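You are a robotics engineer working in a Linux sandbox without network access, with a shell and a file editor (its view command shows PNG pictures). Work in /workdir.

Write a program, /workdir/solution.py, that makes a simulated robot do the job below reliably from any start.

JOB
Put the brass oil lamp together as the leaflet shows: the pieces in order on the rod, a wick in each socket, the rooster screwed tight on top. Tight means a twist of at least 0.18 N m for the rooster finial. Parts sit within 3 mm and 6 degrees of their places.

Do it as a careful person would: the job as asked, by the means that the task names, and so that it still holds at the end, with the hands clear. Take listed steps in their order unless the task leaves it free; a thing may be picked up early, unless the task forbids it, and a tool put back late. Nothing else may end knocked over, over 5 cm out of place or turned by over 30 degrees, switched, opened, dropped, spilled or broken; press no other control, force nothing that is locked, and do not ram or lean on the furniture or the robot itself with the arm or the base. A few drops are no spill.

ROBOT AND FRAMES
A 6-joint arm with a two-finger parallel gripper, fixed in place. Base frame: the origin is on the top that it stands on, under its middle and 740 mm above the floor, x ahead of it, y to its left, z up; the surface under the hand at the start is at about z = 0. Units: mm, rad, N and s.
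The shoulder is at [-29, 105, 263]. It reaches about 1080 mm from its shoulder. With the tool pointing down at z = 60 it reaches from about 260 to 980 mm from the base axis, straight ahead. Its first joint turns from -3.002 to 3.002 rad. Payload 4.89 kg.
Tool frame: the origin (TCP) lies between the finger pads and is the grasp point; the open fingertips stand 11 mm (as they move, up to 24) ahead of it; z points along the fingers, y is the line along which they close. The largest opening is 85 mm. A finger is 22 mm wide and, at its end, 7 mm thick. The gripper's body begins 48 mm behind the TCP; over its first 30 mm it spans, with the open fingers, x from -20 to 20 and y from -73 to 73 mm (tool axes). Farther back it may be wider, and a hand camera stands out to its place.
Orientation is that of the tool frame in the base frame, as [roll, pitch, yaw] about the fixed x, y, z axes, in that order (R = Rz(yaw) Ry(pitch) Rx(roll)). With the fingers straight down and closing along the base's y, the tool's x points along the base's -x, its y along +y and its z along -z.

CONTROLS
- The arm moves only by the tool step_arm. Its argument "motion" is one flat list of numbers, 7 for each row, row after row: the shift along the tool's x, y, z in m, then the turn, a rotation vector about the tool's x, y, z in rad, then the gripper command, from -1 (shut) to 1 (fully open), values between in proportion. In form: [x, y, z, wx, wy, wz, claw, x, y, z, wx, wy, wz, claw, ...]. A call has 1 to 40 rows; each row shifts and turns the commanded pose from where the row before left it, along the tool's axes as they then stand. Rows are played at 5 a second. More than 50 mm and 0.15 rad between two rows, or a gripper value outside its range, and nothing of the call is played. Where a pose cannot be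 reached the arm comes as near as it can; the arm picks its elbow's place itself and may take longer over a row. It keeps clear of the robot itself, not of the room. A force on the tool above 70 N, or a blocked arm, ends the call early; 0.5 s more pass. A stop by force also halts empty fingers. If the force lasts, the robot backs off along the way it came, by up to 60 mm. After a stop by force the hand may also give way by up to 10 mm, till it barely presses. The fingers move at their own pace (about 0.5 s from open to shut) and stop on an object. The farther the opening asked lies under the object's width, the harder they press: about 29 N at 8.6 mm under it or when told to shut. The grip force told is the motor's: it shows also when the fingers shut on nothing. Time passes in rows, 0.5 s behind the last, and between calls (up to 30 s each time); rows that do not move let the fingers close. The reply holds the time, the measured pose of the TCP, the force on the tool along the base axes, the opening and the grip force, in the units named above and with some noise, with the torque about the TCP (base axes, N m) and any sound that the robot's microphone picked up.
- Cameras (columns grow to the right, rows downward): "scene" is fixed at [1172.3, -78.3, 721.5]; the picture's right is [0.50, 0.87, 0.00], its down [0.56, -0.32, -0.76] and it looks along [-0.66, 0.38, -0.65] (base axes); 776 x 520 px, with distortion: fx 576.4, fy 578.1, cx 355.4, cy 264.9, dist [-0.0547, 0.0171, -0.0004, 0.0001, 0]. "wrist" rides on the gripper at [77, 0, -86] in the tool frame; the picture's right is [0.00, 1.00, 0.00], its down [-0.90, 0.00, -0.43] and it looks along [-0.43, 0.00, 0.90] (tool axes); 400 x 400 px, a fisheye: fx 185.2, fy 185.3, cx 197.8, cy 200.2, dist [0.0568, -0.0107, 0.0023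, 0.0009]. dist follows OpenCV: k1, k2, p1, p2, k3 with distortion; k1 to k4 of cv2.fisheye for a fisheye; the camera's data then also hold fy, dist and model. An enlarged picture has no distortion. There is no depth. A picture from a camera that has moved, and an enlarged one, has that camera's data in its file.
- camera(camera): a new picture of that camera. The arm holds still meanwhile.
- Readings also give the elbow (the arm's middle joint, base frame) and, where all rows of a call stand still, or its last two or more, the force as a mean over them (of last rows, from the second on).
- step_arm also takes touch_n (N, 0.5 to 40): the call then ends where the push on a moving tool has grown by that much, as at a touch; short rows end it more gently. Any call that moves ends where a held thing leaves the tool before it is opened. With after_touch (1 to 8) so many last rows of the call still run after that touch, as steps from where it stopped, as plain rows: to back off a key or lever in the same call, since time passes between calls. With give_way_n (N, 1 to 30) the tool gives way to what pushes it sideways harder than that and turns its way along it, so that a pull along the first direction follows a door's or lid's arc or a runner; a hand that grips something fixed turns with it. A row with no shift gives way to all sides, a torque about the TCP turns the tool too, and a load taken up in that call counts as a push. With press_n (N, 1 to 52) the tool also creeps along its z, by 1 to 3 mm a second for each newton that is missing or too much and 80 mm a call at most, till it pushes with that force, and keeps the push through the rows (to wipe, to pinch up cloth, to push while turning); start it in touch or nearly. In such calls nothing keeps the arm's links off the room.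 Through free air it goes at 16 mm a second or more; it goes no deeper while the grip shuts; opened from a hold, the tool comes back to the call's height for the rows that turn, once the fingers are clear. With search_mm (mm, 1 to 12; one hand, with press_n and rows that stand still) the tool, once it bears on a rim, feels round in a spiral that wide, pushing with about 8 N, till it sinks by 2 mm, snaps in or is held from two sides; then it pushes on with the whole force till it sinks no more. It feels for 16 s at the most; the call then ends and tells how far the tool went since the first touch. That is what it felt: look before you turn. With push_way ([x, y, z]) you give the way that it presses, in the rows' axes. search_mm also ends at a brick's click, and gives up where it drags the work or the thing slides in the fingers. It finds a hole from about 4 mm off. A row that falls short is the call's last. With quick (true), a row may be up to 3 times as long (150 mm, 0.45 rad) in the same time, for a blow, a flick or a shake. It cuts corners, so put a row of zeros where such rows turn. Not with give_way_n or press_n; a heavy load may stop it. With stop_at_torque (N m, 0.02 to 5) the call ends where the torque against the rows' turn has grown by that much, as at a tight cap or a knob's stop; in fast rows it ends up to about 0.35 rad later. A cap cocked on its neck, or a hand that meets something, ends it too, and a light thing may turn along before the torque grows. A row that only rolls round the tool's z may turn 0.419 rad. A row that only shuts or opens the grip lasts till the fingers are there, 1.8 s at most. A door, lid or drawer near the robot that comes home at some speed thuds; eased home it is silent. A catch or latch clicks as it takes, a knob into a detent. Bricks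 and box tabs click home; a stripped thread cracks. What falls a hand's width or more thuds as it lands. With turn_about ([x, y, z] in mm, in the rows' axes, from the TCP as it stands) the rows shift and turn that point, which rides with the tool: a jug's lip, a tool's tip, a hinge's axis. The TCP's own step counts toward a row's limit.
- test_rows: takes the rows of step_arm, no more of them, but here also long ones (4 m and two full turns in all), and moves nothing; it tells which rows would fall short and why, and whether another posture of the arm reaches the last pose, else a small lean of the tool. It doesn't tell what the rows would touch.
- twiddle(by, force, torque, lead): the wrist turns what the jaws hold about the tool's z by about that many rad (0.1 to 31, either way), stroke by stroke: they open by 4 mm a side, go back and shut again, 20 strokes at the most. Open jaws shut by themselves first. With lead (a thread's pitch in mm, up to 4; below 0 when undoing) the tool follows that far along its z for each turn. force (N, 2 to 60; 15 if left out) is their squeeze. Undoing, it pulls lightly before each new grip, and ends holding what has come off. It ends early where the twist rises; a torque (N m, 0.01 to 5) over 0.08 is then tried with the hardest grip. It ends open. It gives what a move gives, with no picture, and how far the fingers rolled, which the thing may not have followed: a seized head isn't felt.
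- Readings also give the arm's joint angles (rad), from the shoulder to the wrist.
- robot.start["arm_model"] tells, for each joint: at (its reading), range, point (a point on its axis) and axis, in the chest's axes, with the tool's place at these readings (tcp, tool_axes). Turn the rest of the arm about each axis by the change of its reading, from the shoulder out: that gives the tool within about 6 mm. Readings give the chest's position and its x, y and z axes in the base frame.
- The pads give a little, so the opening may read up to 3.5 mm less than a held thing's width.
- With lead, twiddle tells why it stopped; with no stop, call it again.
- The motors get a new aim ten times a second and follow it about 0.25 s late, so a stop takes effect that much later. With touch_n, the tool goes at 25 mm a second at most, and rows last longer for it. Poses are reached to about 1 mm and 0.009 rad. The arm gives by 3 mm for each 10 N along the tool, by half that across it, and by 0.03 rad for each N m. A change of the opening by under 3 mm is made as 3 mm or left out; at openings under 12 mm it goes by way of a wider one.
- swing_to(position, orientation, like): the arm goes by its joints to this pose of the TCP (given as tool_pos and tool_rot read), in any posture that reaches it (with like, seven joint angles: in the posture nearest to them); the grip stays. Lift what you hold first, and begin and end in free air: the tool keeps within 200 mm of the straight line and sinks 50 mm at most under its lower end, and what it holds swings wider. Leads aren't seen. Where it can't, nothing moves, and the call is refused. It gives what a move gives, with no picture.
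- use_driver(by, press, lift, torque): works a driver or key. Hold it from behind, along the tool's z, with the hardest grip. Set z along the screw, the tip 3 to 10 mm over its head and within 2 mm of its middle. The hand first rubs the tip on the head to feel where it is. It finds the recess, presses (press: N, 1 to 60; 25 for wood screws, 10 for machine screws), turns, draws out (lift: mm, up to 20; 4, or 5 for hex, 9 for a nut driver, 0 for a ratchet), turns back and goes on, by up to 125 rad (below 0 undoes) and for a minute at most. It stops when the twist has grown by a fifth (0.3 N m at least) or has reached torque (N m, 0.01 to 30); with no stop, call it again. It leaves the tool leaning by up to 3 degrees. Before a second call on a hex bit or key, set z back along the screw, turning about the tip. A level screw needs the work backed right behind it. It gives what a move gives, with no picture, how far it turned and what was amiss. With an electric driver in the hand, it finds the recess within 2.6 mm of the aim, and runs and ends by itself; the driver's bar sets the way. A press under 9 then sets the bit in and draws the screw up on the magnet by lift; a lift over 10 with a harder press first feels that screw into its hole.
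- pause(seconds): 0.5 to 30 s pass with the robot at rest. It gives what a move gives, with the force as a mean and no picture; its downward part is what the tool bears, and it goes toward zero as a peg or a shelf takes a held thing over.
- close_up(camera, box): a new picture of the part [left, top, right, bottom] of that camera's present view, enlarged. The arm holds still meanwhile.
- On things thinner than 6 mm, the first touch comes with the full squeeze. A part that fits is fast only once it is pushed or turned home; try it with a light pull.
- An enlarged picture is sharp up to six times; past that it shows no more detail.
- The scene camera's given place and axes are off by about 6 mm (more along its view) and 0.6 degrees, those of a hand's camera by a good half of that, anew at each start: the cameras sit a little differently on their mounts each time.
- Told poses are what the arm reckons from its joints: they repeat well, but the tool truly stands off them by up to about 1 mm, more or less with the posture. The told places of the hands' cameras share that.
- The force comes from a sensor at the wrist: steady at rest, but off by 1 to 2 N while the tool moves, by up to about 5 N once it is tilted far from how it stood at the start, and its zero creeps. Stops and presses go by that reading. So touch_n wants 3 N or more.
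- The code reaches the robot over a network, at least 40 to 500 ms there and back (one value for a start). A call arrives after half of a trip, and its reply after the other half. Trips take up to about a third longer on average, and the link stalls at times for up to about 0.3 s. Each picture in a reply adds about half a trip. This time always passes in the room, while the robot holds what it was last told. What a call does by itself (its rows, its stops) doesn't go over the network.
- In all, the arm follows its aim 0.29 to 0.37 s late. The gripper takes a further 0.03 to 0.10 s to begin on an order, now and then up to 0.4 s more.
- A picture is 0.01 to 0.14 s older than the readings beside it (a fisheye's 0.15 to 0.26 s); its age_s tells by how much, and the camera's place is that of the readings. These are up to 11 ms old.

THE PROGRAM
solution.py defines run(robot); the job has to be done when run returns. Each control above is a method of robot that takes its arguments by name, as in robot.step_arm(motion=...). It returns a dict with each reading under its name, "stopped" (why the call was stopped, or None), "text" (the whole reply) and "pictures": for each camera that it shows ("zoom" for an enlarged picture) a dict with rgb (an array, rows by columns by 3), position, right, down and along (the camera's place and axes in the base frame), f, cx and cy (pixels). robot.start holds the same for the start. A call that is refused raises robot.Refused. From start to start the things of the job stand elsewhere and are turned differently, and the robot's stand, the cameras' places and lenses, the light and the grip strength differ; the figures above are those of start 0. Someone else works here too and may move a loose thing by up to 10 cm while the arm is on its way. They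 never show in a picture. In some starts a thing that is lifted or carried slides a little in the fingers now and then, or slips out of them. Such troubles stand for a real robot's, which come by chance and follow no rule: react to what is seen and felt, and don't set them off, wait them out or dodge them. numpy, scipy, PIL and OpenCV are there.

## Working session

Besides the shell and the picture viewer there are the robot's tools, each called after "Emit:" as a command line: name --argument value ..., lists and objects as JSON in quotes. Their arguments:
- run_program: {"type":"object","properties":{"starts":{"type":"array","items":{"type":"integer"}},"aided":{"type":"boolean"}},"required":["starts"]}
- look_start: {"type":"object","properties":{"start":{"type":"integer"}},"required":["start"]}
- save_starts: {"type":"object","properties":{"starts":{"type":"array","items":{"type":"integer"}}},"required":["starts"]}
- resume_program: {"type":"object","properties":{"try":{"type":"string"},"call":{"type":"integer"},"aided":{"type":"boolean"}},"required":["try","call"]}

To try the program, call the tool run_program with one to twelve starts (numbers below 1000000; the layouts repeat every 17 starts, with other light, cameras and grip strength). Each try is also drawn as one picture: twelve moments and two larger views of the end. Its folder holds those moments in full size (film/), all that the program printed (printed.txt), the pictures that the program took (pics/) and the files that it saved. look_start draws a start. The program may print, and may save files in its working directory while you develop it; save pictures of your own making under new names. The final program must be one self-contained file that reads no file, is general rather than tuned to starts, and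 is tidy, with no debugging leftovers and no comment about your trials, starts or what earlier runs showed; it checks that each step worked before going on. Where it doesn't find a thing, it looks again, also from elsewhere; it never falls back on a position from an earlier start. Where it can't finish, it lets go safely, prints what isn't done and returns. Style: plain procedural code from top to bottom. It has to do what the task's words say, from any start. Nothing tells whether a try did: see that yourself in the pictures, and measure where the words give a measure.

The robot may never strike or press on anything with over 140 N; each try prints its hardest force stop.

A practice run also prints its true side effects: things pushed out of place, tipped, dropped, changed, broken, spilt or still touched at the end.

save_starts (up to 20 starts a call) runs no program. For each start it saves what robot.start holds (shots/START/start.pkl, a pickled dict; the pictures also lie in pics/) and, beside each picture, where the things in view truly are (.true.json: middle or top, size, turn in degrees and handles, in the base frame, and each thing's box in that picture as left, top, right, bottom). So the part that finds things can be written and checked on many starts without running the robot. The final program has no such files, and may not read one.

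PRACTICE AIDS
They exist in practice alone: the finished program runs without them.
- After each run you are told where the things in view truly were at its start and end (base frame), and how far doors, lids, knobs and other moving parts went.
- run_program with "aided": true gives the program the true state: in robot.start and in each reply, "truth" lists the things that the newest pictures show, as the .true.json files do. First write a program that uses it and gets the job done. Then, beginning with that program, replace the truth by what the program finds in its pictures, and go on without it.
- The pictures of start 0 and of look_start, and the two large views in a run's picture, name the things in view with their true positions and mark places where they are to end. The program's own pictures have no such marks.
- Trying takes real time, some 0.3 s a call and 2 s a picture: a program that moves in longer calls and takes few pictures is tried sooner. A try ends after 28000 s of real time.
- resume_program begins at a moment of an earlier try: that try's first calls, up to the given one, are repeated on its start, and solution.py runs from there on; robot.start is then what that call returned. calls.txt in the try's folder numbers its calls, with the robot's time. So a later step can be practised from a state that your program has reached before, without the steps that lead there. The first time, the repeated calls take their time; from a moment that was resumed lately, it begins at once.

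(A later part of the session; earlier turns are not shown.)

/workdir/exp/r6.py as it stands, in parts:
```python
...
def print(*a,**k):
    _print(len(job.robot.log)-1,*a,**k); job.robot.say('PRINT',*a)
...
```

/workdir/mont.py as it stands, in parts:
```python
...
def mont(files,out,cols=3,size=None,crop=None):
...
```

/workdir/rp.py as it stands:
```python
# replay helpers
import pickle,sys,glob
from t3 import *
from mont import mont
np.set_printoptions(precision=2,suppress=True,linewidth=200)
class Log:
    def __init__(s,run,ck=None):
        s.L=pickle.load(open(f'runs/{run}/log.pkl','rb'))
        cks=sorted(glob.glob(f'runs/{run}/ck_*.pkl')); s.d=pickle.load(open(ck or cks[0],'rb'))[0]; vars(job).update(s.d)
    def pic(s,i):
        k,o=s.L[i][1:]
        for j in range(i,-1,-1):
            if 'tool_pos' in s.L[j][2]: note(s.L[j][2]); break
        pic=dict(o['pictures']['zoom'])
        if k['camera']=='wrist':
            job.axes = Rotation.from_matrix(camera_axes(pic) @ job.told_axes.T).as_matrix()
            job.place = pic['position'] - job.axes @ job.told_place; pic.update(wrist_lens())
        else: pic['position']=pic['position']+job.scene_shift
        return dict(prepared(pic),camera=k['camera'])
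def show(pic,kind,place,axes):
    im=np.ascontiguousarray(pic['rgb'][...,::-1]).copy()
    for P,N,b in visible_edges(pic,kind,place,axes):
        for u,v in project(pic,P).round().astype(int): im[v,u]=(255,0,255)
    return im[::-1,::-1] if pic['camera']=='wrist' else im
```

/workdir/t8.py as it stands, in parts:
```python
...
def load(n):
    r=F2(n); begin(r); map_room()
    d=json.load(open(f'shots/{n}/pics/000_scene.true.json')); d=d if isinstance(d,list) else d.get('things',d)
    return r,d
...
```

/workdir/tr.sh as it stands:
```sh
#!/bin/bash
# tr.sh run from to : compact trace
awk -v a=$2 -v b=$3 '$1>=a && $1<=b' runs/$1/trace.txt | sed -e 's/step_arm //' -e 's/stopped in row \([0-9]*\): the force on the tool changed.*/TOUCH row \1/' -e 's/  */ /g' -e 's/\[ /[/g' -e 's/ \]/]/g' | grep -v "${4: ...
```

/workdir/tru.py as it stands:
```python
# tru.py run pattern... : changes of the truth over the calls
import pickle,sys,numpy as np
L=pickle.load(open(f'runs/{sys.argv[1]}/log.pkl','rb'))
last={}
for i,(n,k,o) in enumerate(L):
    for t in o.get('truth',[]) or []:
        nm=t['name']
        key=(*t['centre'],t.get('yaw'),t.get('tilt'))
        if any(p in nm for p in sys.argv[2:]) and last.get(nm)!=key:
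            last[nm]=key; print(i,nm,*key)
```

```bash
cd /workdir && ./tr.sh 022_start10 468 504 ' fit \| share ' 170; ./tr.sh 022_start10 14 37 'ZZZ' 170
```

```text
468 settle<start_rooster t 822.0 n 3 [772.1 -175.3 307.8] err [1. 2.2 -0.7] F [-0.6 -0. -1.1] T [0. -0.09 -0.02] w 9.9 
469 settle<start_rooster t 823.4 n 3 [770.7 -177.2 301.6] err [0.4 2.5 -0.5] F [-0.3 0.5 -0.7] T [-0.09 -0.08 -0.01] w 9.9 
470 settle<start_rooster t 824.8 n 3 [772. -177.6 297.1] err [1. 2.4 -0.8] F [-0.8 0.4 -1.1] T [-0.08 -0.14 -0.03] w 9.9 
471 settle<start_rooster t 826.2 n 3 [771. -177. 295.8] err [1. 2.6 -0.5] F [-0.7 0.4 -0.7] T [-0.12 -0.1 -0.01] w 9.9 
472 start_rooster<attempt t 829.1 n 24 [772. -176.3 287.9] err [1.8 3.7 13.8] F [-0.2 0.6 0.6] T [-0.11 -0.05 0.01] w 9.9 TOUCH row 12
473 screw<thread_catches t 837.5 n 38 [765.2 -181. 285.2] err [-0.5 -0.9 -0.4] F [0.3 -0.4 -0.6] T [0.07 0.06 -0.01] w 9.9 
474 thread_catches<start_rooster t 840.4 n 11 [764.7 -181.2 293.7] err [-1. -1.1 0.1] F [0.1 -0.4 -1.] T [0.07 0. 0.] w 9.9 
475 start_rooster<attempt t 842.4 n 6 [764.2 -182. 323.1] err [-0.5 -0.8 -0.6] F [0. -0.3 -0.5] T [0.07 -0.02 -0.02] w 9.9 
476 travel<start_rooster t 850.6 n 37 [770.7 -177.5 328.5] err [-0.4 -0. -0.] F [-0.2 0.3 -1.1] T [-0.07 -0.03 0.01] w 9.9 
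478 locate_cone<start_rooster t 852.6 n 5 [794.7 -156.8 308.2] err [-0.8 -0. -0.4] F [-0.4 0.1 -0.8] T [-0.01 -0.09 -0.03] w 9.9 
480 locate_cone<start_rooster t 854.8 n 6 [746.3 -198.6 308.3] err [-0.2 -0.6 -0.3] F [-0.2 0.3 -1.] T [-0.11 -0.05 0.] w 9.9 
482 settle<start_rooster t 857.4 n 3 [771. -178.2 307.8] err [-0.2 -0.8 -0.8] F [-0.6 0.1 -0.8] T [-0.02 -0.14 -0.03] w 9.9 
483 settle<start_rooster t 858.8 n 3 [770.6 -176.7 302.3] err [-1. -0.3 -0.] F [-0.3 0.3 -1.3] T [-0.02 -0.06 -0.01] w 9.9 
484 settle<start_rooster t 860.2 n 3 [772. -177.5 297.1] err [-0.4 -0.5 -0.5] F [-0.7 0. -0.8] T [-0.03 -0.14 -0.02] w 9.9 
485 settle<start_rooster t 861.6 n 3 [771.9 -177.4 295.8] err [0. -0.7 -0.3] F [-0.1 -0.2 -1.] T [-0.02 -0.03 0.] w 9.9 
486 start_rooster<attempt t 864.4 n 24 [770.6 -177.5 287.7] err [-0.8 -1. 13.7] F [-0.4 0.2 0.9] T [-0.05 -0.07 0.01] w 9.9 TOUCH row 11
487 screw<thread_catches t 872.8 n 38 [773.5 -175.7 287.8] err [1.2 1.1 2.4] F [-0.2 1.3 9.8] T [0.16 0.04 -0.01] w 9.9 
488 thread_catches<start_rooster t 875.7 n 11 [772.3 -177.3 292.3] err [-0. -0.5 -1.1] F [0.1 -0. -0.5] T [0.05 -0.01 0.] w 9.9 
489 start_rooster<attempt t 877.7 n 6 [772.4 -177.4 320.9] err [0.1 -0.1 -1.4] F [0. -0. -0.5] T [0.03 -0.04 0.02] w 9.9 
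490 travel<start_rooster t 886.1 n 38 [771.4 -177.6 326.9] err [0.2 -0.2 -1.7] F [-0.5 0.1 -0.9] T [-0.06 -0.05 -0.02] w 9.9 
492 locate_cone<start_rooster t 888.1 n 5 [796.3 -157. 307.2] err [0.8 -0.3 -1.5] F [-0.2 0.3 -0.9] T [-0.07 -0.09 -0.01] w 9.9 
494 locate_cone<start_rooster t 890.2 n 6 [747.7 -197.6 306.8] err [1.1 0.3 -1.9] F [-0.3 0.5 -1.3] T [-0.09 -0.03 0.01] w 9.9 
496 settle<start_rooster t 892.9 n 3 [772.4 -178.7 307.] err [0.2 0.1 -1.7] F [-0.6 -0.1 -1.] T [0.01 -0.08 -0.03] w 9.9 
497 settle<start_rooster t 894.3 n 3 [772.2 -178.6 301.2] err [0.5 0.2 -2.1] F [-0.2 0.3 -0.8] T [-0.03 -0.05 0.] w 9.9 
498 settle<start_rooster t 895.6 n 3 [772.3 -178.7 297.7] err [0.8 0.3 -2.1] F [-0.4 0.2 -0.6] T [-0.07 -0.11 0.] w 9.9 
499 settle<start_rooster t 897.0 n 3 [771.8 -179.5 296.4] err [0.3 -0.2 -1.5] F [0. 0. -1.] T [-0.06 -0.01 0.02] w 9.9 
500 start_rooster<attempt t 899.9 n 24 [772.4 -179.8 287.9] err [0.7 -1.2 12.7] F [-0.7 0.3 1.2] T [-0.07 -0.13 -0.02] w 9.9 TOUCH row 11
501 screw<thread_catches t 908.2 n 38 [770.2 -173.5 288.2] err [-1.4 0.6 2.6] F [-0.7 -0. 3.9] T [0.07 0.03 0.] w 9.9 
502 thread_catches<start_rooster t 911.2 n 11 [770.7 -174.3 294.8] err [-0.9 -0.2 1.2] F [0.3 0. -0.8] T [0.08 0.04 -0.01] w 9.9 
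503 start_rooster<attempt t 913.2 n 6 [770. -173.7 326.] err [-0.7 0.6 1.2] F [-0.3 -0.1 -0.6] T [0.06 -0.06 0.02] w 9.9 
504 travel<start_rooster t 921.6 n 38 [770.1 -177. 329.9] err [-0.8 0.2 1.2] F [-0.4 0. -0.7] T [-0.02 -0.08 -0.04] w 9.9 
14 rec scene cone bead [777.3 -74.9 9.2] 0.74
14 rec scene wick [839.1 -48.2 11.6] 0.61
14 rec scene wick [796.3 -19.4 11.6] 0.73
15 fit calibrate_wrist<look_round pads [437.19 -356.81 406.02] d [-0.09 0.22 0.63] turn [0.1 -0.1 -0.1] share 0.97
16 travel<inspect t 18.2 n 14 [757.5 -196.5 289.6] err [0.1 0. -0.3] F [0.5 0.3 0.7] T [-0.01 -0.02 0.01] w 85.1 
17 rec wrist lamp [801.9 -203.4 22.1] 0.9
18 travel<inspect t 20.1 n 3 [773.7 -193. 289.4] err [0. 0.1 -0.4] F [0.2 0.2 0.7] T [-0.04 -0.06 -0.01] w 85.1 
19 rec wrist lamp [801.8 -203.1 22.2] 0.89
19 rec wrist none [797. -84. 12.]
19 CHECKPOINT make_room 
20 travel<make_room t 29.2 n 6 [794.9 -200.9 189.5] err [0.4 -0.5 0.] F [-0.1 -0.2 2.3] T [0.04 0.09 0.02] w 36.3 
21 make_room<attempt t 35.2 n 6 [795. -200.3 69.2] err [0.5 0.1 -0.3] F [0.1 0. 1.6] T [0.03 0.11 0.01] w 36.3 
22 grip<make_room t 36.8 n 2 [794.6 -200.8 69.4] err [0.1 -0.4 -0.1] F [-0.8 -1.4 2.] T [0.09 0.22 -0.04] w 7.9 
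23 make_room<attempt t 40.2 n 13 [767.4 -173.1 69.5] err [1.2 -0.9 0.] F [2.6 -3.6 1.3] T [0.05 0.05 0.] w 7.9 
24 grip<let_go t 42.0 n 2 [767.4 -173.1 69.5] err [1.2 -0.9 0.] F [0.2 -0.6 1.1] T [0.09 0.09 0.05] w 19.6 
25 let_go<make_room t 43.9 n 6 [741.8 -163.2 104.] err [0.4 0.2 -0.9] F [0. 0.2 1.4] T [0.03 0.14 0.] w 19.6 
26 travel<inspect t 46.3 n 8 [743.8 -169.2 289.7] err [-0.1 0.4 -0.3] F [-0.5 0.2 0.8] T [0. -0.03 -0.01] w 84.7 
27 rec wrist lamp [775. -174.6 22.1] 0.9
27 rec wrist cone bead [792. -70.5 9.3] 0.78
27 CHECKPOINT mount tall baluster
28 travel<inspect t 50.3 n 12 [812.6 62.7 181.2] err [1.1 0.7 -0.8] F [0.3 0.4 1.7] T [-0.04 0.09 0.] w 39.6 
29 rec wrist tall baluster [815.5 63.6 19.9] 0.8
29 rec wrist rooster [878.1 217. 12.7] 0.78
29 rec wrist wick [767.1 25.2 11.6] 0.39
29 rec wrist wick [810.3 -16.5 11.6] 0.64
29 rec wrist wick [853.3 -45.5 11.6] 0.71
29 rec wrist wick [907.7 54.3 11.6] 0.59
29 rec wrist wick [932.7 20.2 11.6] 0.6
30 travel<grasp t 52.6 n 4 [810.1 61.1 181.2] err [1.7 0.1 -0.8] F [-0.3 0.8 1.2] T [-0.15 0.1 -0.05] w 39.6 
31 grasp<pick_up t 57.2 n 5 [809.4 61.5 96.2] err [1. 0.5 -0.8] F [-0.4 0.5 1.7] T [-0.09 0.05 -0.04] w 39.6 
32 settle<grasp t 59.1 n 3 [809.2 61.6 77.8] err [0.8 0.6 -0.2] F [-0.2 0.5 1.3] T [-0.11 0.07 -0.04] w 39.6 
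33 settle<grasp t 60.7 n 3 [808.5 61. 68.7] err [1. 0.5 -0.7] F [-0.5 0.3 1.3] T [-0.07 0.02 -0.02] w 39.6 
34 settle<grasp t 62.0 n 3 [808.7 60.9 64.8] err [1.4 0.2 -0.3] F [-0. 0.3 1.4] T [-0.07 0.06 -0.02] w 39.6 
35 settle<grasp t 63.4 n 3 [807.7 61.5 61.3] err [0.8 0.6 -1.] F [-0.5 0.3 1.4] T [-0.12 0.03 -0.06] w 39.6 
36 fit check_place<grasp tall baluster [811.11 61.69 -0.19] d [-4.43 -1.9 -0.15] turn [0. 0. 0.] share 0.12
36 PRINT Trouble: the tall baluster is not between the open fingers.
37 recover<attempt t 67.2 n 9 [807.9 61. 121.9] err [0.2 -0.4 0.1] F [-0.2 0.4 0.6] T [-0.1 0.05 -0.05] w 39.6 
```

```bash
cd /workdir && python3 -c "
import pickle,numpy as np
L=pickle.load(open('runs/022_start10/log.pkl','rb'))
for i in (552,553,556,557,573,600):
    print(i,L[i][2]['text'][:900].replace('\n',' | '),'\n')
"
```

```text
552 time_s: 1014.7 | tool_pos: [770.8, -176.7, 283.2] | tool_rot: [3.137, 0.007, 1.222] | contact_force: [4.8, -0.9, -2.0] | wrist_torque: [-0.07, -0.02, 0.04] | gripper_width: 9.9 | finger_force: 28.4 | joint angles: [-0.426, 0.593, 0.0, 1.211, 1.81, 1.576, 1.494] | elbow: [279.1, -91.8, 614.8] | joints allow a turn about the tool's z of: [1.571, -4.538] | chest position: [-0.2, 0.1, 262.9] | chest axes: [[1.0, 0.0, -0.0001], [0.0, 1.0, 0.0], [0.0001, 0.0, 1.0]] | stopped in row 7: the force on the tool changed by as much as was asked; the commanded pose now lies on the row's line, as far along as the tool got 

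553 time_s: 1016.7 | tool_pos: [770.8, -176.8, 283.1] | tool_rot: [3.138, 0.007, 1.222] | contact_force: [-0.1, 0.5, 0.6] | mean force: [-0.11, 0.6, 0.5] | wrist_torque: [-0.07, -0.01, 0.01] | gripper_width: 72.4 | finger_force: 0.0 | joint angles: [-0.426, 0.593, 0.0, 1.21, 1.808, 1.576, 1.494] | elbow: [280.0, -92.0, 615.0] | joints allow a turn about the tool's z of: [1.571, -4.538] | chest position: [-0.2, 0.1, 262.9] | chest axes: [[1.0, 0.0, 0.0], [0.0, 1.0, 0.0], [0.0, 0.0, 1.0]] 

556 time_s: 1033.9 | tool_pos: [770.4, -177.7, 281.3] | tool_rot: [3.138, 0.002, 1.414] | contact_force: [1.1, -6.4, 0.1] | mean force: [1.16, -5.82, 0.22] | wrist_torque: [-0.25, -0.1, 0.03] | gripper_width: 9.9 | finger_force: 29.0 | joint angles: [-0.429, 0.593, 0.0, 1.215, 1.812, 1.571, 1.299] | elbow: [278.9, -93.0, 614.9] | joints allow a turn about the tool's z of: [1.745, -4.363] | chest position: [-0.2, 0.1, 262.9] | chest axes: [[1.0, 0.0, 0.0], [0.0, 1.0, 0.0], [0.0, 0.0, 1.0]] 

557 time_s: 1035.9 | tool_pos: [770.4, -177.7, 281.1] | tool_rot: [3.138, 0.0, 1.415] | contact_force: [-0.8, 0.0, 0.3] | mean force: [-0.36, -0.16, 0.14] | wrist_torque: [-0.01, -0.1, 0.0] | gripper_width: 71.9 | finger_force: 0.0 | joint angles: [-0.429, 0.595, 0.0, 1.213, 1.812, 1.571, 1.297] | elbow: [278.9, -93.0, 614.9] | joints allow a turn about the tool's z of: [1.745, -4.363] | chest position: [-0.2, 0.1, 262.9] | chest axes: [[1.0, 0.0, 0.0], [0.0, 1.0, 0.0], [0.0, 0.0, 1.0]] 

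573 time_s: 1114.0 | tool_pos: [769.9, -177.4, 281.4] | tool_rot: [-3.141, -0.002, 1.414] | contact_force: [0.4, 0.4, 0.3] | mean force: [0.13, 0.13, 0.35] | wrist_torque: [-0.08, 0.06, 0.02] | gripper_width: 71.9 | finger_force: 0.1 | joint angles: [-0.429, 0.595, 0.0, 1.211, 1.806, 1.569, 1.299] | elbow: [279.0, -93.2, 615.1] | joints allow a turn about the tool's z of: [1.745, -4.363] | chest position: [-0.2, 0.1, 262.9] | chest axes: [[1.0, 0.0, 0.0], [0.0, 1.0, 0.0], [0.0, 0.0, 1.0]] 

600 time_s: 1247.9 | tool_pos: [771.0, -177.1, 281.1] | tool_rot: [-3.14, -0.005, -1.875] | contact_force: [-0.8, 0.7, 0.4] | wrist_torque: [-0.11, 0.01, -0.18] | gripper_width: 9.9 | finger_force: 28.1 | joint angles: [-0.426, 0.597, 0.0, 1.21, 1.808, 1.576, -1.693] | elbow: [280.9, -92.1, 614.2] | joints allow a turn about the tool's z of: [4.712, -1.222] | chest position: [-0.2, 0.1, 262.9] | chest axes: [[1.0, 0.0, 0.0], [0.0, 1.0, 0.0], [0.0, 0.0, 1.0]] | stopped in row 3: the torque grew by the amount asked; the commanded pose is now the measured one 
```

```bash
cd /workdir && cat mont.py | head -20; python3 -c "
from rp import *
g=Log('022_start10','runs/022_start10/ck_0410.pkl')
ims=[]
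for i in (457,461,463,539,541,543):
    p=g.pic(i); ims.append(np.ascontiguousarray(p['rgb'][::-1,::-1,::-1]))
top=np.hstack(ims[:3]); bot=np.hstack(ims[3:])
cv2.imwrite('v/a.png',cv2.resize(np.vstack([top,bot]),None,fx=1.2,fy=1.2))
"
```

```text
import cv2,numpy as np,sys,glob
def mont(files,out,cols=3,size=None,crop=None):
    ims=[cv2.imread(x) if isinstance(x,str) else x for x in files]
    if crop: ims=[i[crop[1]:crop[3],crop[0]:crop[2]] for i in ims]
    if size is None: size=(ims[0].shape[1],ims[0].shape[0])
    res=[]
    for i in ims:
        s=min(size[0]/i.shape[1],size[1]/i.shape[0])
        j=cv2.resize(i,(int(i.shape[1]*s),int(i.shape[0]*s)),interpolation=cv2.INTER_AREA if s<1 else cv2.INTER_CUBIC)
        c=np.zeros((size[1],size[0],3),np.uint8); c[:j.shape[0],:j.shape[1]]=j; res.append(c)
    while len(res)%cols: res.append(np.zeros_like(res[0]))
    cv2.imwrite(out,np.vstack([np.hstack(res[i:i+cols]) for i in range(0,len(res),cols)]))
```

View /workdir/v/a.png

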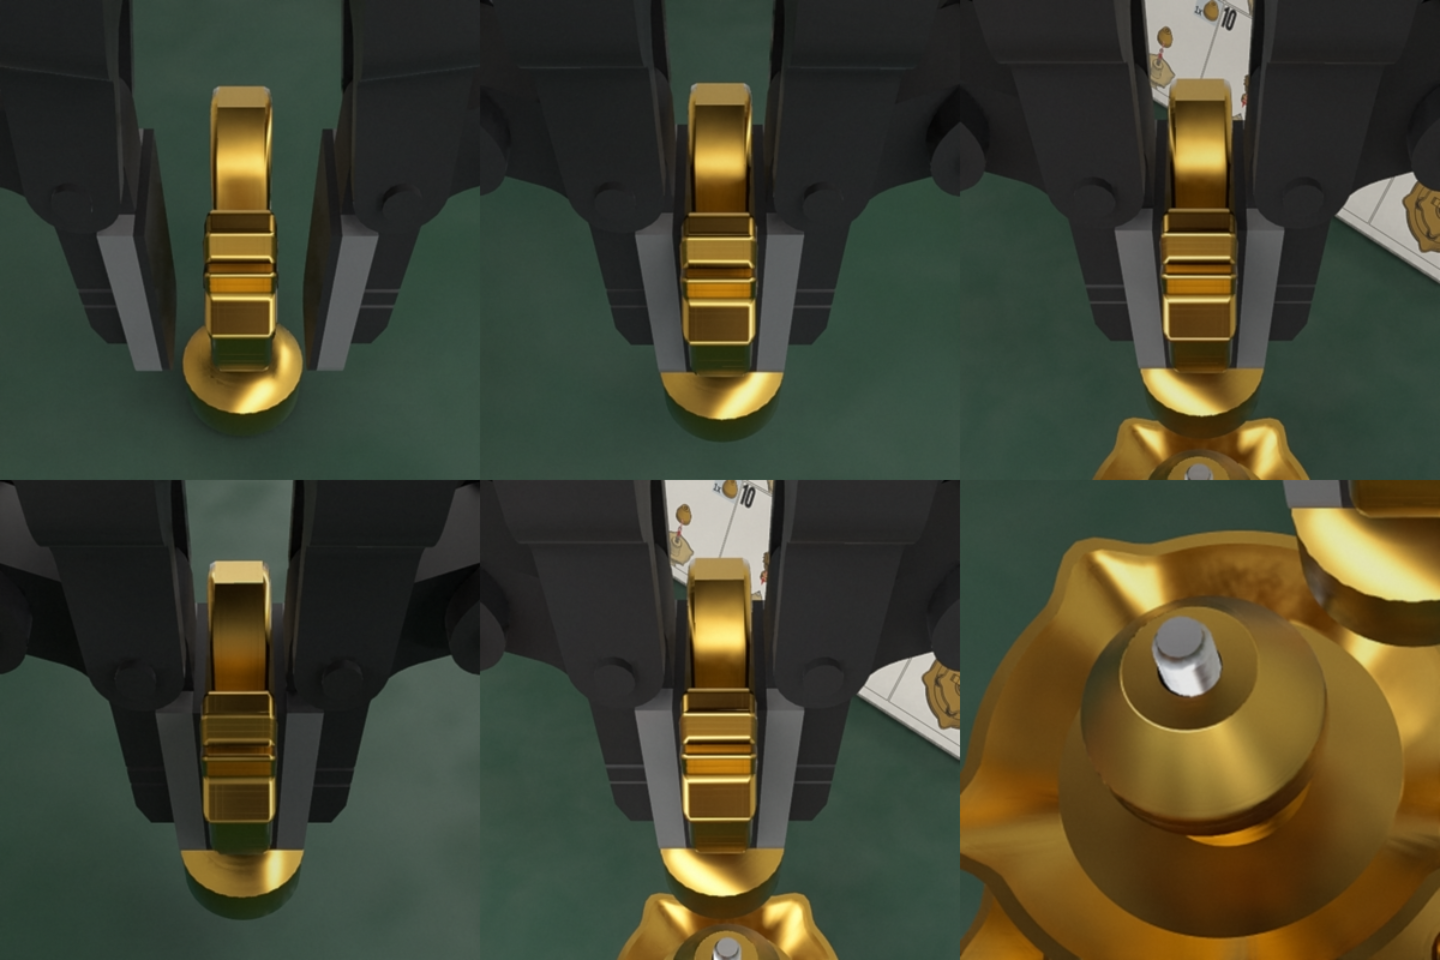

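```bash
cd /workdir && ./tr.sh 022_start10 76 120 ' fit \| settle' 150 | cut -c1-150; ./tr.sh 022_start10 331 379 ' fit \| settle' 150
```

```text
76 share seen_on_rod<set_on_stack brass 1.0
76 CHECKPOINT mount flat collar
77 travel<inspect t 133.6 n 17 [1062.7 -24.3 146.2] err [-0.5 -1.5 0.8] F [1. -0.4 2.] T [0.1 0.06 0.04] w 62.5 
78 rec wrist flat collar [1067.4 -27.4 6.4] 0.77
79 travel<grasp t 135.4 n 3 [1062.8 -24.3 146.2] err [0.2 -0.9 0.8] F [-0.1 -0.3 1.7] T [0.15 0.07 0.07] w 62.5 
80 grasp<pick_up t 140.0 n 5 [1061.9 -24. 60.4] err [-0.7 -0.6 0.] F [0. -0.4 2.] T [0.16 0.13 0.04] w 62.5 
86 grasp<pick_up t 147.8 n 3 [1064. -24.7 25.5] err [-0.7 -1. 0.6] F [0.2 -0.4 1.8] T [0.15 0.16 0.04] w 62.5 
87 grip<grasp t 149.2 n 2 [1064.1 -24.5 25.8] err [-0.6 -0.8 0.9] F [0.7 -0.2 1.8] T [0.17 0.15 0.06] w 42.9 
88 grasp<pick_up t 150.9 n 5 [1062.7 -25.1 47.5] err [-0.9 -1.1 0.1] F [0.2 -0.4 -0.3] T [0.15 0.13 0.04] w 42.9 
90 travel<thread_on t 155.4 n 17 [767.8 -177.6 307.] err [0.3 -2.1 0.3] F [-0.4 0.1 -0.1] T [0.05 0.16 0.02] w 42.9 
92 locate_rod<thread_on t 157.5 n 5 [762.2 -208.5 276.7] err [0.3 -1.6 -0.1] F [-0.2 0.2 -0.2] T [-0.04 0.12 -0.04] w 42.9 
94 locate_rod<thread_on t 159.8 n 7 [773. -146.3 277.2] err [-0.1 -2.4 0.4] F [0.1 0. -0.2] T [0.06 0.1 0.05] w 42.9 
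101 thread_on<mount t 168.6 n 8 [766.2 -176.5 263.1] err [0.9 -3.4 9.4] F [1.4 1.6 -0.2] T [0.07 -0.01 0.05] w 42.9 TOUCH row 5
102 thread_on<mount t 170.3 n 5 [765.5 -177.5 283.2] err [-0.7 -1. 0.1] F [-0.3 0.3 -0.3] T [0.03 0.1 0.01] w 42.9 
103 travel<thread_on t 171.8 n 3 [765.1 -175.4 306.9] err [-0.4 -0. 0.1] F [-0. 0.2 -0.4] T [0.02 0.1 0.] w 42.9 
105 locate_rod<thread_on t 173.8 n 5 [759. -207.7 276.4] err [-1. -0.9 -0.3] F [0. 0.2 -0.1] T [0. 0.14 0.] w 42.9 
107 locate_rod<thread_on t 176.1 n 7 [770.2 -144. 276.9] err [-0.9 -0.2 0.2] F [-0.4 -0.1 -0.3] T [0.07 0.02 0.06] w 42.9 
114 thread_on<mount t 184.9 n 8 [766.3 -175.6 261.5] err [-0.4 -0.1 7.4] F [3. -0.7 -1.1] T [0.03 0. 0.03] w 42.9 TOUCH row 5
115 thread_on<mount t 186.9 n 6 [766.8 -175.9 256.] err [-0.6 -0.2 1.9] F [2.8 -0.3 0.8] T [0. 0.07 0.01] w 42.9 
116 lower<set_on_stack t 193.7 n 30 [766.3 -175.7 122.4] err [-1.6 0.1 2.3] F [5.2 -0.2 1.7] T [-0.02 0.11 -0.02] w 42.9 
117 lower<set_on_stack t 196.2 n 9 [765.8 -175.2 113.8] err [-2.1 0.6 1.7] F [0.2 -0.3 0.1] T [0.05 0.16 0.04] w 42.9 
118 grip<let_go t 197.6 n 2 [765.8 -175.2 113.8] err [-2.1 0.6 1.7] F [-0.2 0. 1.4] T [0.02 0.11 0.03] w 55.2 
119 let_go<lower t 199.6 n 6 [735.7 -170.3 150.8] err [-2.7 0.2 1.6] F [-0. 0.1 1.6] T [0.01 0.13 0.01] w 55.2 
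120 share seen_on_rod<set_on_stack brass 1.0
120 CHECKPOINT mount large dish
331 share seen_on_rod<set_on_stack brass 1.0
331 CHECKPOINT mount small dish
332 travel<inspect t 576.3 n 26 [1069.6 -189.8 149.2] err [1.5 0. -2.] F [-0.1 0.6 1.5] T [-0.13 0.16 -0.04] w 43.6 
333 rec wrist small dish [1072.7 -189.3 11.6] 0.93
334 travel<grasp t 580.5 n 6 [1070. -189.6 149.6] err [1.5 -0.3 -2.6] F [-0.5 0.1 1.3] T [-0.02 0.04 0.] w 43.6 
335 grasp<pick_up t 585.0 n 5 [1069.9 -189.1 65.1] err [1.4 0.2 -2.1] F [-0.4 0.2 1.2] T [0.01 0.01 0.04] w 43.6 
341 grip<grasp t 593.0 n 2 [1068.4 -189.8 32.4] err [1. -0.3 -2.1] F [-0.3 0.6 1.4] T [-0.07 0.09 -0.03] w 24.4 
342 grasp<pick_up t 594.8 n 5 [1069.8 -189.5 51.3] err [1.4 -0.5 -2.9] F [-0.4 0.3 -0.6] T [-0.07 0. -0.03] w 24.4 
344 travel<put_down t 601.9 n 29 [678.1 -398.4 101.8] err [1.8 -1.5 -0.4] F [0.4 -0.1 0.] T [0.11 0.05 0.04] w 24.4 
345 put_down<pick_up t 603.3 n 3 [678.2 -398.4 66.7] err [1.9 -1.5 -0.5] F [0.2 -0.2 0.2] T [0.11 0.07 0.04] w 24.4 
347 put_down<pick_up t 605.7 n 5 [677.6 -398.4 43.4] err [1.3 -1.5 -0.9] F [0.2 -0.3 0.2] T [0.14 0.1 0.03] w 24.4 
348 put_down<pick_up t 608.4 n 18 [679.2 -399.4 32.6] err [2.9 -2.5 12.3] F [1.1 -0.3 3.3] T [0.14 0.11 -0.01] w 24.4 TOUCH row 11
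349 grip<let_go t 609.8 n 2 [679.2 -399.4 32.6] err [0. 0. 0.] F [0.3 -0.2 2.2] T [0.12 0.11 0.02] w 36.7 
350 let_go<put_down t 611.8 n 6 [661.4 -384.9 71.8] err [-0.8 0.1 0.1] F [0.1 -0.3 1.2] T [0.08 0.08 0.01] w 36.7 
351 travel<inspect t 613.6 n 5 [676.5 -398.7 151.6] err [0.2 -0. -0.1] F [0.3 -0. 1.7] T [0.08 0.08 0.02] w 41.6 
352 rec wrist small dish [682.9 -402.6 11.6] 0.92
353 travel<grasp t 615.4 n 3 [676.6 -398.7 151.5] err [0.2 0.1 0.1] F [0. -0. 1.2] T [0.05 0.1 -0.01] w 41.6 
354 grasp<pick_up t 619.9 n 5 [676.2 -398.6 65.8] err [-0.2 0.2 -0.6] F [0.2 0.2 2.] T [0.04 0.13 -0.02] w 41.6 
360 grip<grasp t 627.8 n 2 [676.5 -398.3 31.9] err [-0.1 0.3 0.5] F [0.1 0.2 3.6] T [0.05 0.09 -0.01] w 24.9 
361 grasp<pick_up t 629.6 n 5 [675.8 -398.5 53.1] err [-0.1 0.3 -0.3] F [0.1 0.1 0.1] T [0.08 0.07 0.02] w 24.9 
363 travel<thread_on t 633.5 n 14 [763.9 -175.6 312.1] err [0.1 0.2 -0.6] F [0.7 0.4 -0.2] T [-0.02 0.06 0.01] w 24.9 
365 locate_rod<thread_on t 635.6 n 5 [759.3 -207.5 282.3] err [0.2 -0.1 -0.5] F [0.2 0.6 0.] T [-0.03 0.14 -0.03] w 24.9 
367 locate_rod<thread_on t 637.9 n 7 [768.3 -143.9 282.] err [-0.1 0.2 -0.8] F [-0.1 0.1 0.3] T [0.03 0.09 0.01] w 24.9 
374 thread_on<mount t 647.5 n 8 [762.8 -175.5 259.2] err [-0.2 0.2 -0.9] F [-0.1 0.2 0.4] T [0.03 0.13 0.04] w 24.9 
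375 lower<set_on_stack t 650.2 n 10 [762.9 -175.1 223.1] err [-0.1 0.6 -1.] F [0.2 0.1 0.6] T [-0.01 0.13 0.01] w 24.9 
376 lower<set_on_stack t 652.3 n 7 [762.7 -175. 218.1] err [-0.3 0.7 2.] F [-0.4 0.1 5.] T [0.02 0.09 0.] w 24.9 TOUCH row 7
377 grip<let_go t 654.1 n 2 [762.7 -175. 218.1] err [0. 0. 0.] F [-0.1 0.2 1.8] T [0.03 0.09 0.01] w 37.2 
378 let_go<lower t 656.1 n 6 [735.5 -170.5 253.] err [0.1 0.6 -0.6] F [0.1 0.1 1.4] T [0.01 0.1 0.01] w 37.2 
379 share seen_on_rod<set_on_stack brass 1.0
```

```bash
cd /workdir && ./tr.sh 022_start10 85 117 'ZZZ' 170; python3 tru.py 022_start10 collar | head -24
```

```text
85 fit check_place<grasp flat collar [1068.44 -28.04 -0.11] d [1.08 -0.65 -0.01] turn [0. 0. 0.] share 0.8
86 grasp<pick_up t 147.8 n 3 [1064. -24.7 25.5] err [-0.7 -1. 0.6] F [0.2 -0.4 1.8] T [0.15 0.16 0.04] w 62.5 
87 grip<grasp t 149.2 n 2 [1064.1 -24.5 25.8] err [-0.6 -0.8 0.9] F [0.7 -0.2 1.8] T [0.17 0.15 0.06] w 42.9 
88 grasp<pick_up t 150.9 n 5 [1062.7 -25.1 47.5] err [-0.9 -1.1 0.1] F [0.2 -0.4 -0.3] T [0.15 0.13 0.04] w 42.9 
89 fit check_held<grasp flat collar [1066.63 -28.84 21.73] d [-0.1 -0.05 -0.12] turn [0. 0. 0.] share 0.82
89 fit check_held<grasp flat collar [1066.47 -28.7 21.8] d [-0.25 0.09 -0.05] turn [0. -0.2 1.6] share 0.85
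89 fit check_held<grasp flat collar [1066.44 -28.67 21.81] d [-0.29 0.11 -0.04] turn [0. -0.2 1.7] share 0.85
90 travel<thread_on t 155.4 n 17 [767.8 -177.6 307.] err [0.3 -2.1 0.3] F [-0.4 0.1 -0.1] T [0.05 0.16 0.02] w 42.9 
91 fit check_held<thread_on flat collar [773.06 -178.48 281.41] d [-0.03 -0.12 -0.02] turn [0. 0. 0.] share 0.83
91 fit check_held<thread_on flat collar [772.54 -178.22 281.58] d [-0.54 0.14 0.15] turn [0.2 -0.1 1.7] share 0.83
91 fit check_held<thread_on flat collar [772.55 -178.23 281.58] d [-0.54 0.13 0.14] turn [0.2 -0.1 2.] share 0.83
92 locate_rod<thread_on t 157.5 n 5 [762.2 -208.5 276.7] err [0.3 -1.6 -0.1] F [-0.2 0.2 -0.2] T [-0.04 0.12 -0.04] w 42.9 
94 locate_rod<thread_on t 159.8 n 7 [773. -146.3 277.2] err [-0.1 -2.4 0.4] F [0.1 0. -0.2] T [0.06 0.1 0.05] w 42.9 
96 fit check_held<thread_on flat collar [778.17 -147.53 251.52] d [0.01 0.05 0.] turn [0. 0. 0.] share 0.83
96 fit check_held<thread_on flat collar [777.77 -147.39 251.64] d [-0.39 0.19 0.13] turn [0.1 -0. 2.1] share 0.85
96 fit check_held<thread_on flat collar [777.8 -147.4 251.64] d [-0.36 0.19 0.12] turn [0.1 -0.1 2.] share 0.84
97 settle<thread_on t 162.7 n 3 [765.2 -177.5 283.6] err [-0.3 -2.1 -0.2] F [-0.2 0.2 -0.1] T [0. 0.11 -0.02] w 42.9 
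98 settle<thread_on t 164.2 n 3 [765.9 -176.3 275.7] err [-0.1 -2.8 0.6] F [0.2 0.1 0.2] T [0.02 0.18 0.01] w 42.9 
99 settle<thread_on t 165.6 n 3 [765.7 -174.9 269.8] err [0.2 -2.3 0.2] F [0.1 0.1 -0.2] T [0. 0.08 0.01] w 42.9 
100 settle<thread_on t 167.0 n 3 [765.5 -175.6 267.6] err [0.2 -2.4 0.1] F [-0.1 -0. 0.] T [0.06 0.11 0.08] w 42.9 
101 thread_on<mount t 168.6 n 8 [766.2 -176.5 263.1] err [0.9 -3.4 9.4] F [1.4 1.6 -0.2] T [0.07 -0.01 0.05] w 42.9 TOUCH row 5
102 thread_on<mount t 170.3 n 5 [765.5 -177.5 283.2] err [-0.7 -1. 0.1] F [-0.3 0.3 -0.3] T [0.03 0.1 0.01] w 42.9 
103 travel<thread_on t 171.8 n 3 [765.1 -175.4 306.9] err [-0.4 -0. 0.1] F [-0. 0.2 -0.4] T [0.02 0.1 0.] w 42.9 
104 fit check_held<thread_on flat collar [770.6 -176.71 281.39] d [0.02 -0.06 0.1] turn [0. 0. 0.] share 0.81
104 fit check_held<thread_on flat collar [770.3 -176.42 281.51] d [-0.28 0.23 0.21] turn [0.4 -0.1 2.] share 0.82
104 fit check_held<thread_on flat collar [770.29 -176.39 281.51] d [-0.29 0.26 0.22] turn [0.4 -0.1 0.9] share 0.83
105 locate_rod<thread_on t 173.8 n 5 [759. -207.7 276.4] err [-1. -0.9 -0.3] F [0. 0.2 -0.1] T [0. 0.14 0.] w 42.9 
107 locate_rod<thread_on t 176.1 n 7 [770.2 -144. 276.9] err [-0.9 -0.2 0.2] F [-0.4 -0.1 -0.3] T [0.07 0.02 0.06] w 42.9 
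109 fit check_held<thread_on flat collar [775.51 -145.51 251.26] d [0.02 0.11 0.] turn [0. 0. 0.] share 0.79
109 fit check_held<thread_on flat collar [775.22 -145.32 251.36] d [-0.27 0.3 0.1] turn [0.4 -0.1 0.7] share 0.83
109 fit check_held<thread_on flat collar [775.19 -145.32 251.37] d [-0.29 0.3 0.11] turn [0.4 -0.1 0.5] share 0.83
110 settle<thread_on t 179.0 n 3 [764.4 -175.8 283.6] err [-1.3 -0.3 -0.1] F [-0.1 0.1 -0.3] T [0.02 0.11 0.] w 42.9 
111 settle<thread_on t 180.5 n 3 [765.8 -175.8 275.1] err [-1.1 -0.6 0.2] F [-0. 0.4 -0.] T [-0.01 0.13 -0.02] w 42.9 
112 settle<thread_on t 181.9 n 3 [766. -175.7 270.] err [-0.7 -0.7 0.1] F [-0.1 0. -0.] T [0.03 0.11 0.01] w 42.9 
113 settle<thread_on t 183.3 n 3 [765.5 -175. 267.1] err [-1. -0. -0.4] F [0.4 0. 0.5] T [0.02 0.23 -0.02] w 42.9 
114 thread_on<mount t 184.9 n 8 [766.3 -175.6 261.5] err [-0.4 -0.1 7.4] F [3. -0.7 -1.1] T [0.03 0. 0.03] w 42.9 TOUCH row 5
115 thread_on<mount t 186.9 n 6 [766.8 -175.9 256.] err [-0.6 -0.2 1.9] F [2.8 -0.3 0.8] T [0. 0.07 0.01] w 42.9 
116 lower<set_on_stack t 193.7 n 30 [766.3 -175.7 122.4] err [-1.6 0.1 2.3] F [5.2 -0.2 1.7] T [-0.02 0.11 -0.02] w 42.9 
117 lower<set_on_stack t 196.2 n 9 [765.8 -175.2 113.8] err [-2.1 0.6 1.7] F [0.2 -0.3 0.1] T [0.05 0.16 0.04] w 42.9 
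0 flat lamp collar 1068.0 -28.0 7.0 75.0 0
87 flat lamp collar 1068.0 -28.0 7.0 74.0 0
88 flat lamp collar 1066.0 -28.0 29.0 74.0 1
90 flat lamp collar 773.0 -178.0 288.0 104.0 1
92 flat lamp collar 767.0 -209.0 258.0 104.0 1
94 flat lamp collar 778.0 -147.0 258.0 104.0 1
97 flat lamp collar 770.0 -178.0 264.0 104.0 1
98 flat lamp collar 771.0 -177.0 257.0 104.0 0
99 flat lamp collar 771.0 -176.0 251.0 104.0 0
100 flat lamp collar 770.0 -176.0 248.0 104.0 0
101 flat lamp collar 771.0 -177.0 244.0 104.0 1
102 flat lamp collar 771.0 -178.0 264.0 104.0 0
103 flat lamp collar 770.0 -176.0 288.0 104.0 0
105 flat lamp collar 764.0 -208.0 257.0 104.0 0
107 flat lamp collar 775.0 -145.0 258.0 104.0 0
110 flat lamp collar 770.0 -177.0 265.0 104.0 0
111 flat lamp collar 771.0 -177.0 256.0 104.0 0
112 flat lamp collar 771.0 -176.0 251.0 104.0 1
113 flat lamp collar 771.0 -176.0 248.0 104.0 0
114 flat lamp collar 772.0 -177.0 242.0 104.0 0
115 flat lamp collar 772.0 -177.0 237.0 104.0 0
116 flat lamp collar 772.0 -177.0 103.0 104.0 1
117 flat lamp collar 771.0 -176.0 95.0 104.0 0
196 flat lamp collar 771.0 -176.0 95.0 103.0 0
```

```bash
cd /workdir && python3 -c "
from mont import mont
r='runs/022_start10/fit_'
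mont([r+'0085_3.jpg',r+'0089_1.2.jpg',r+'0096_1.2.jpg',r+'0096_2.jpg',r+'0109_1.2.jpg',r+'0109_2.jpg'],'v/a.png',3)"
```

```text
(no output)
```

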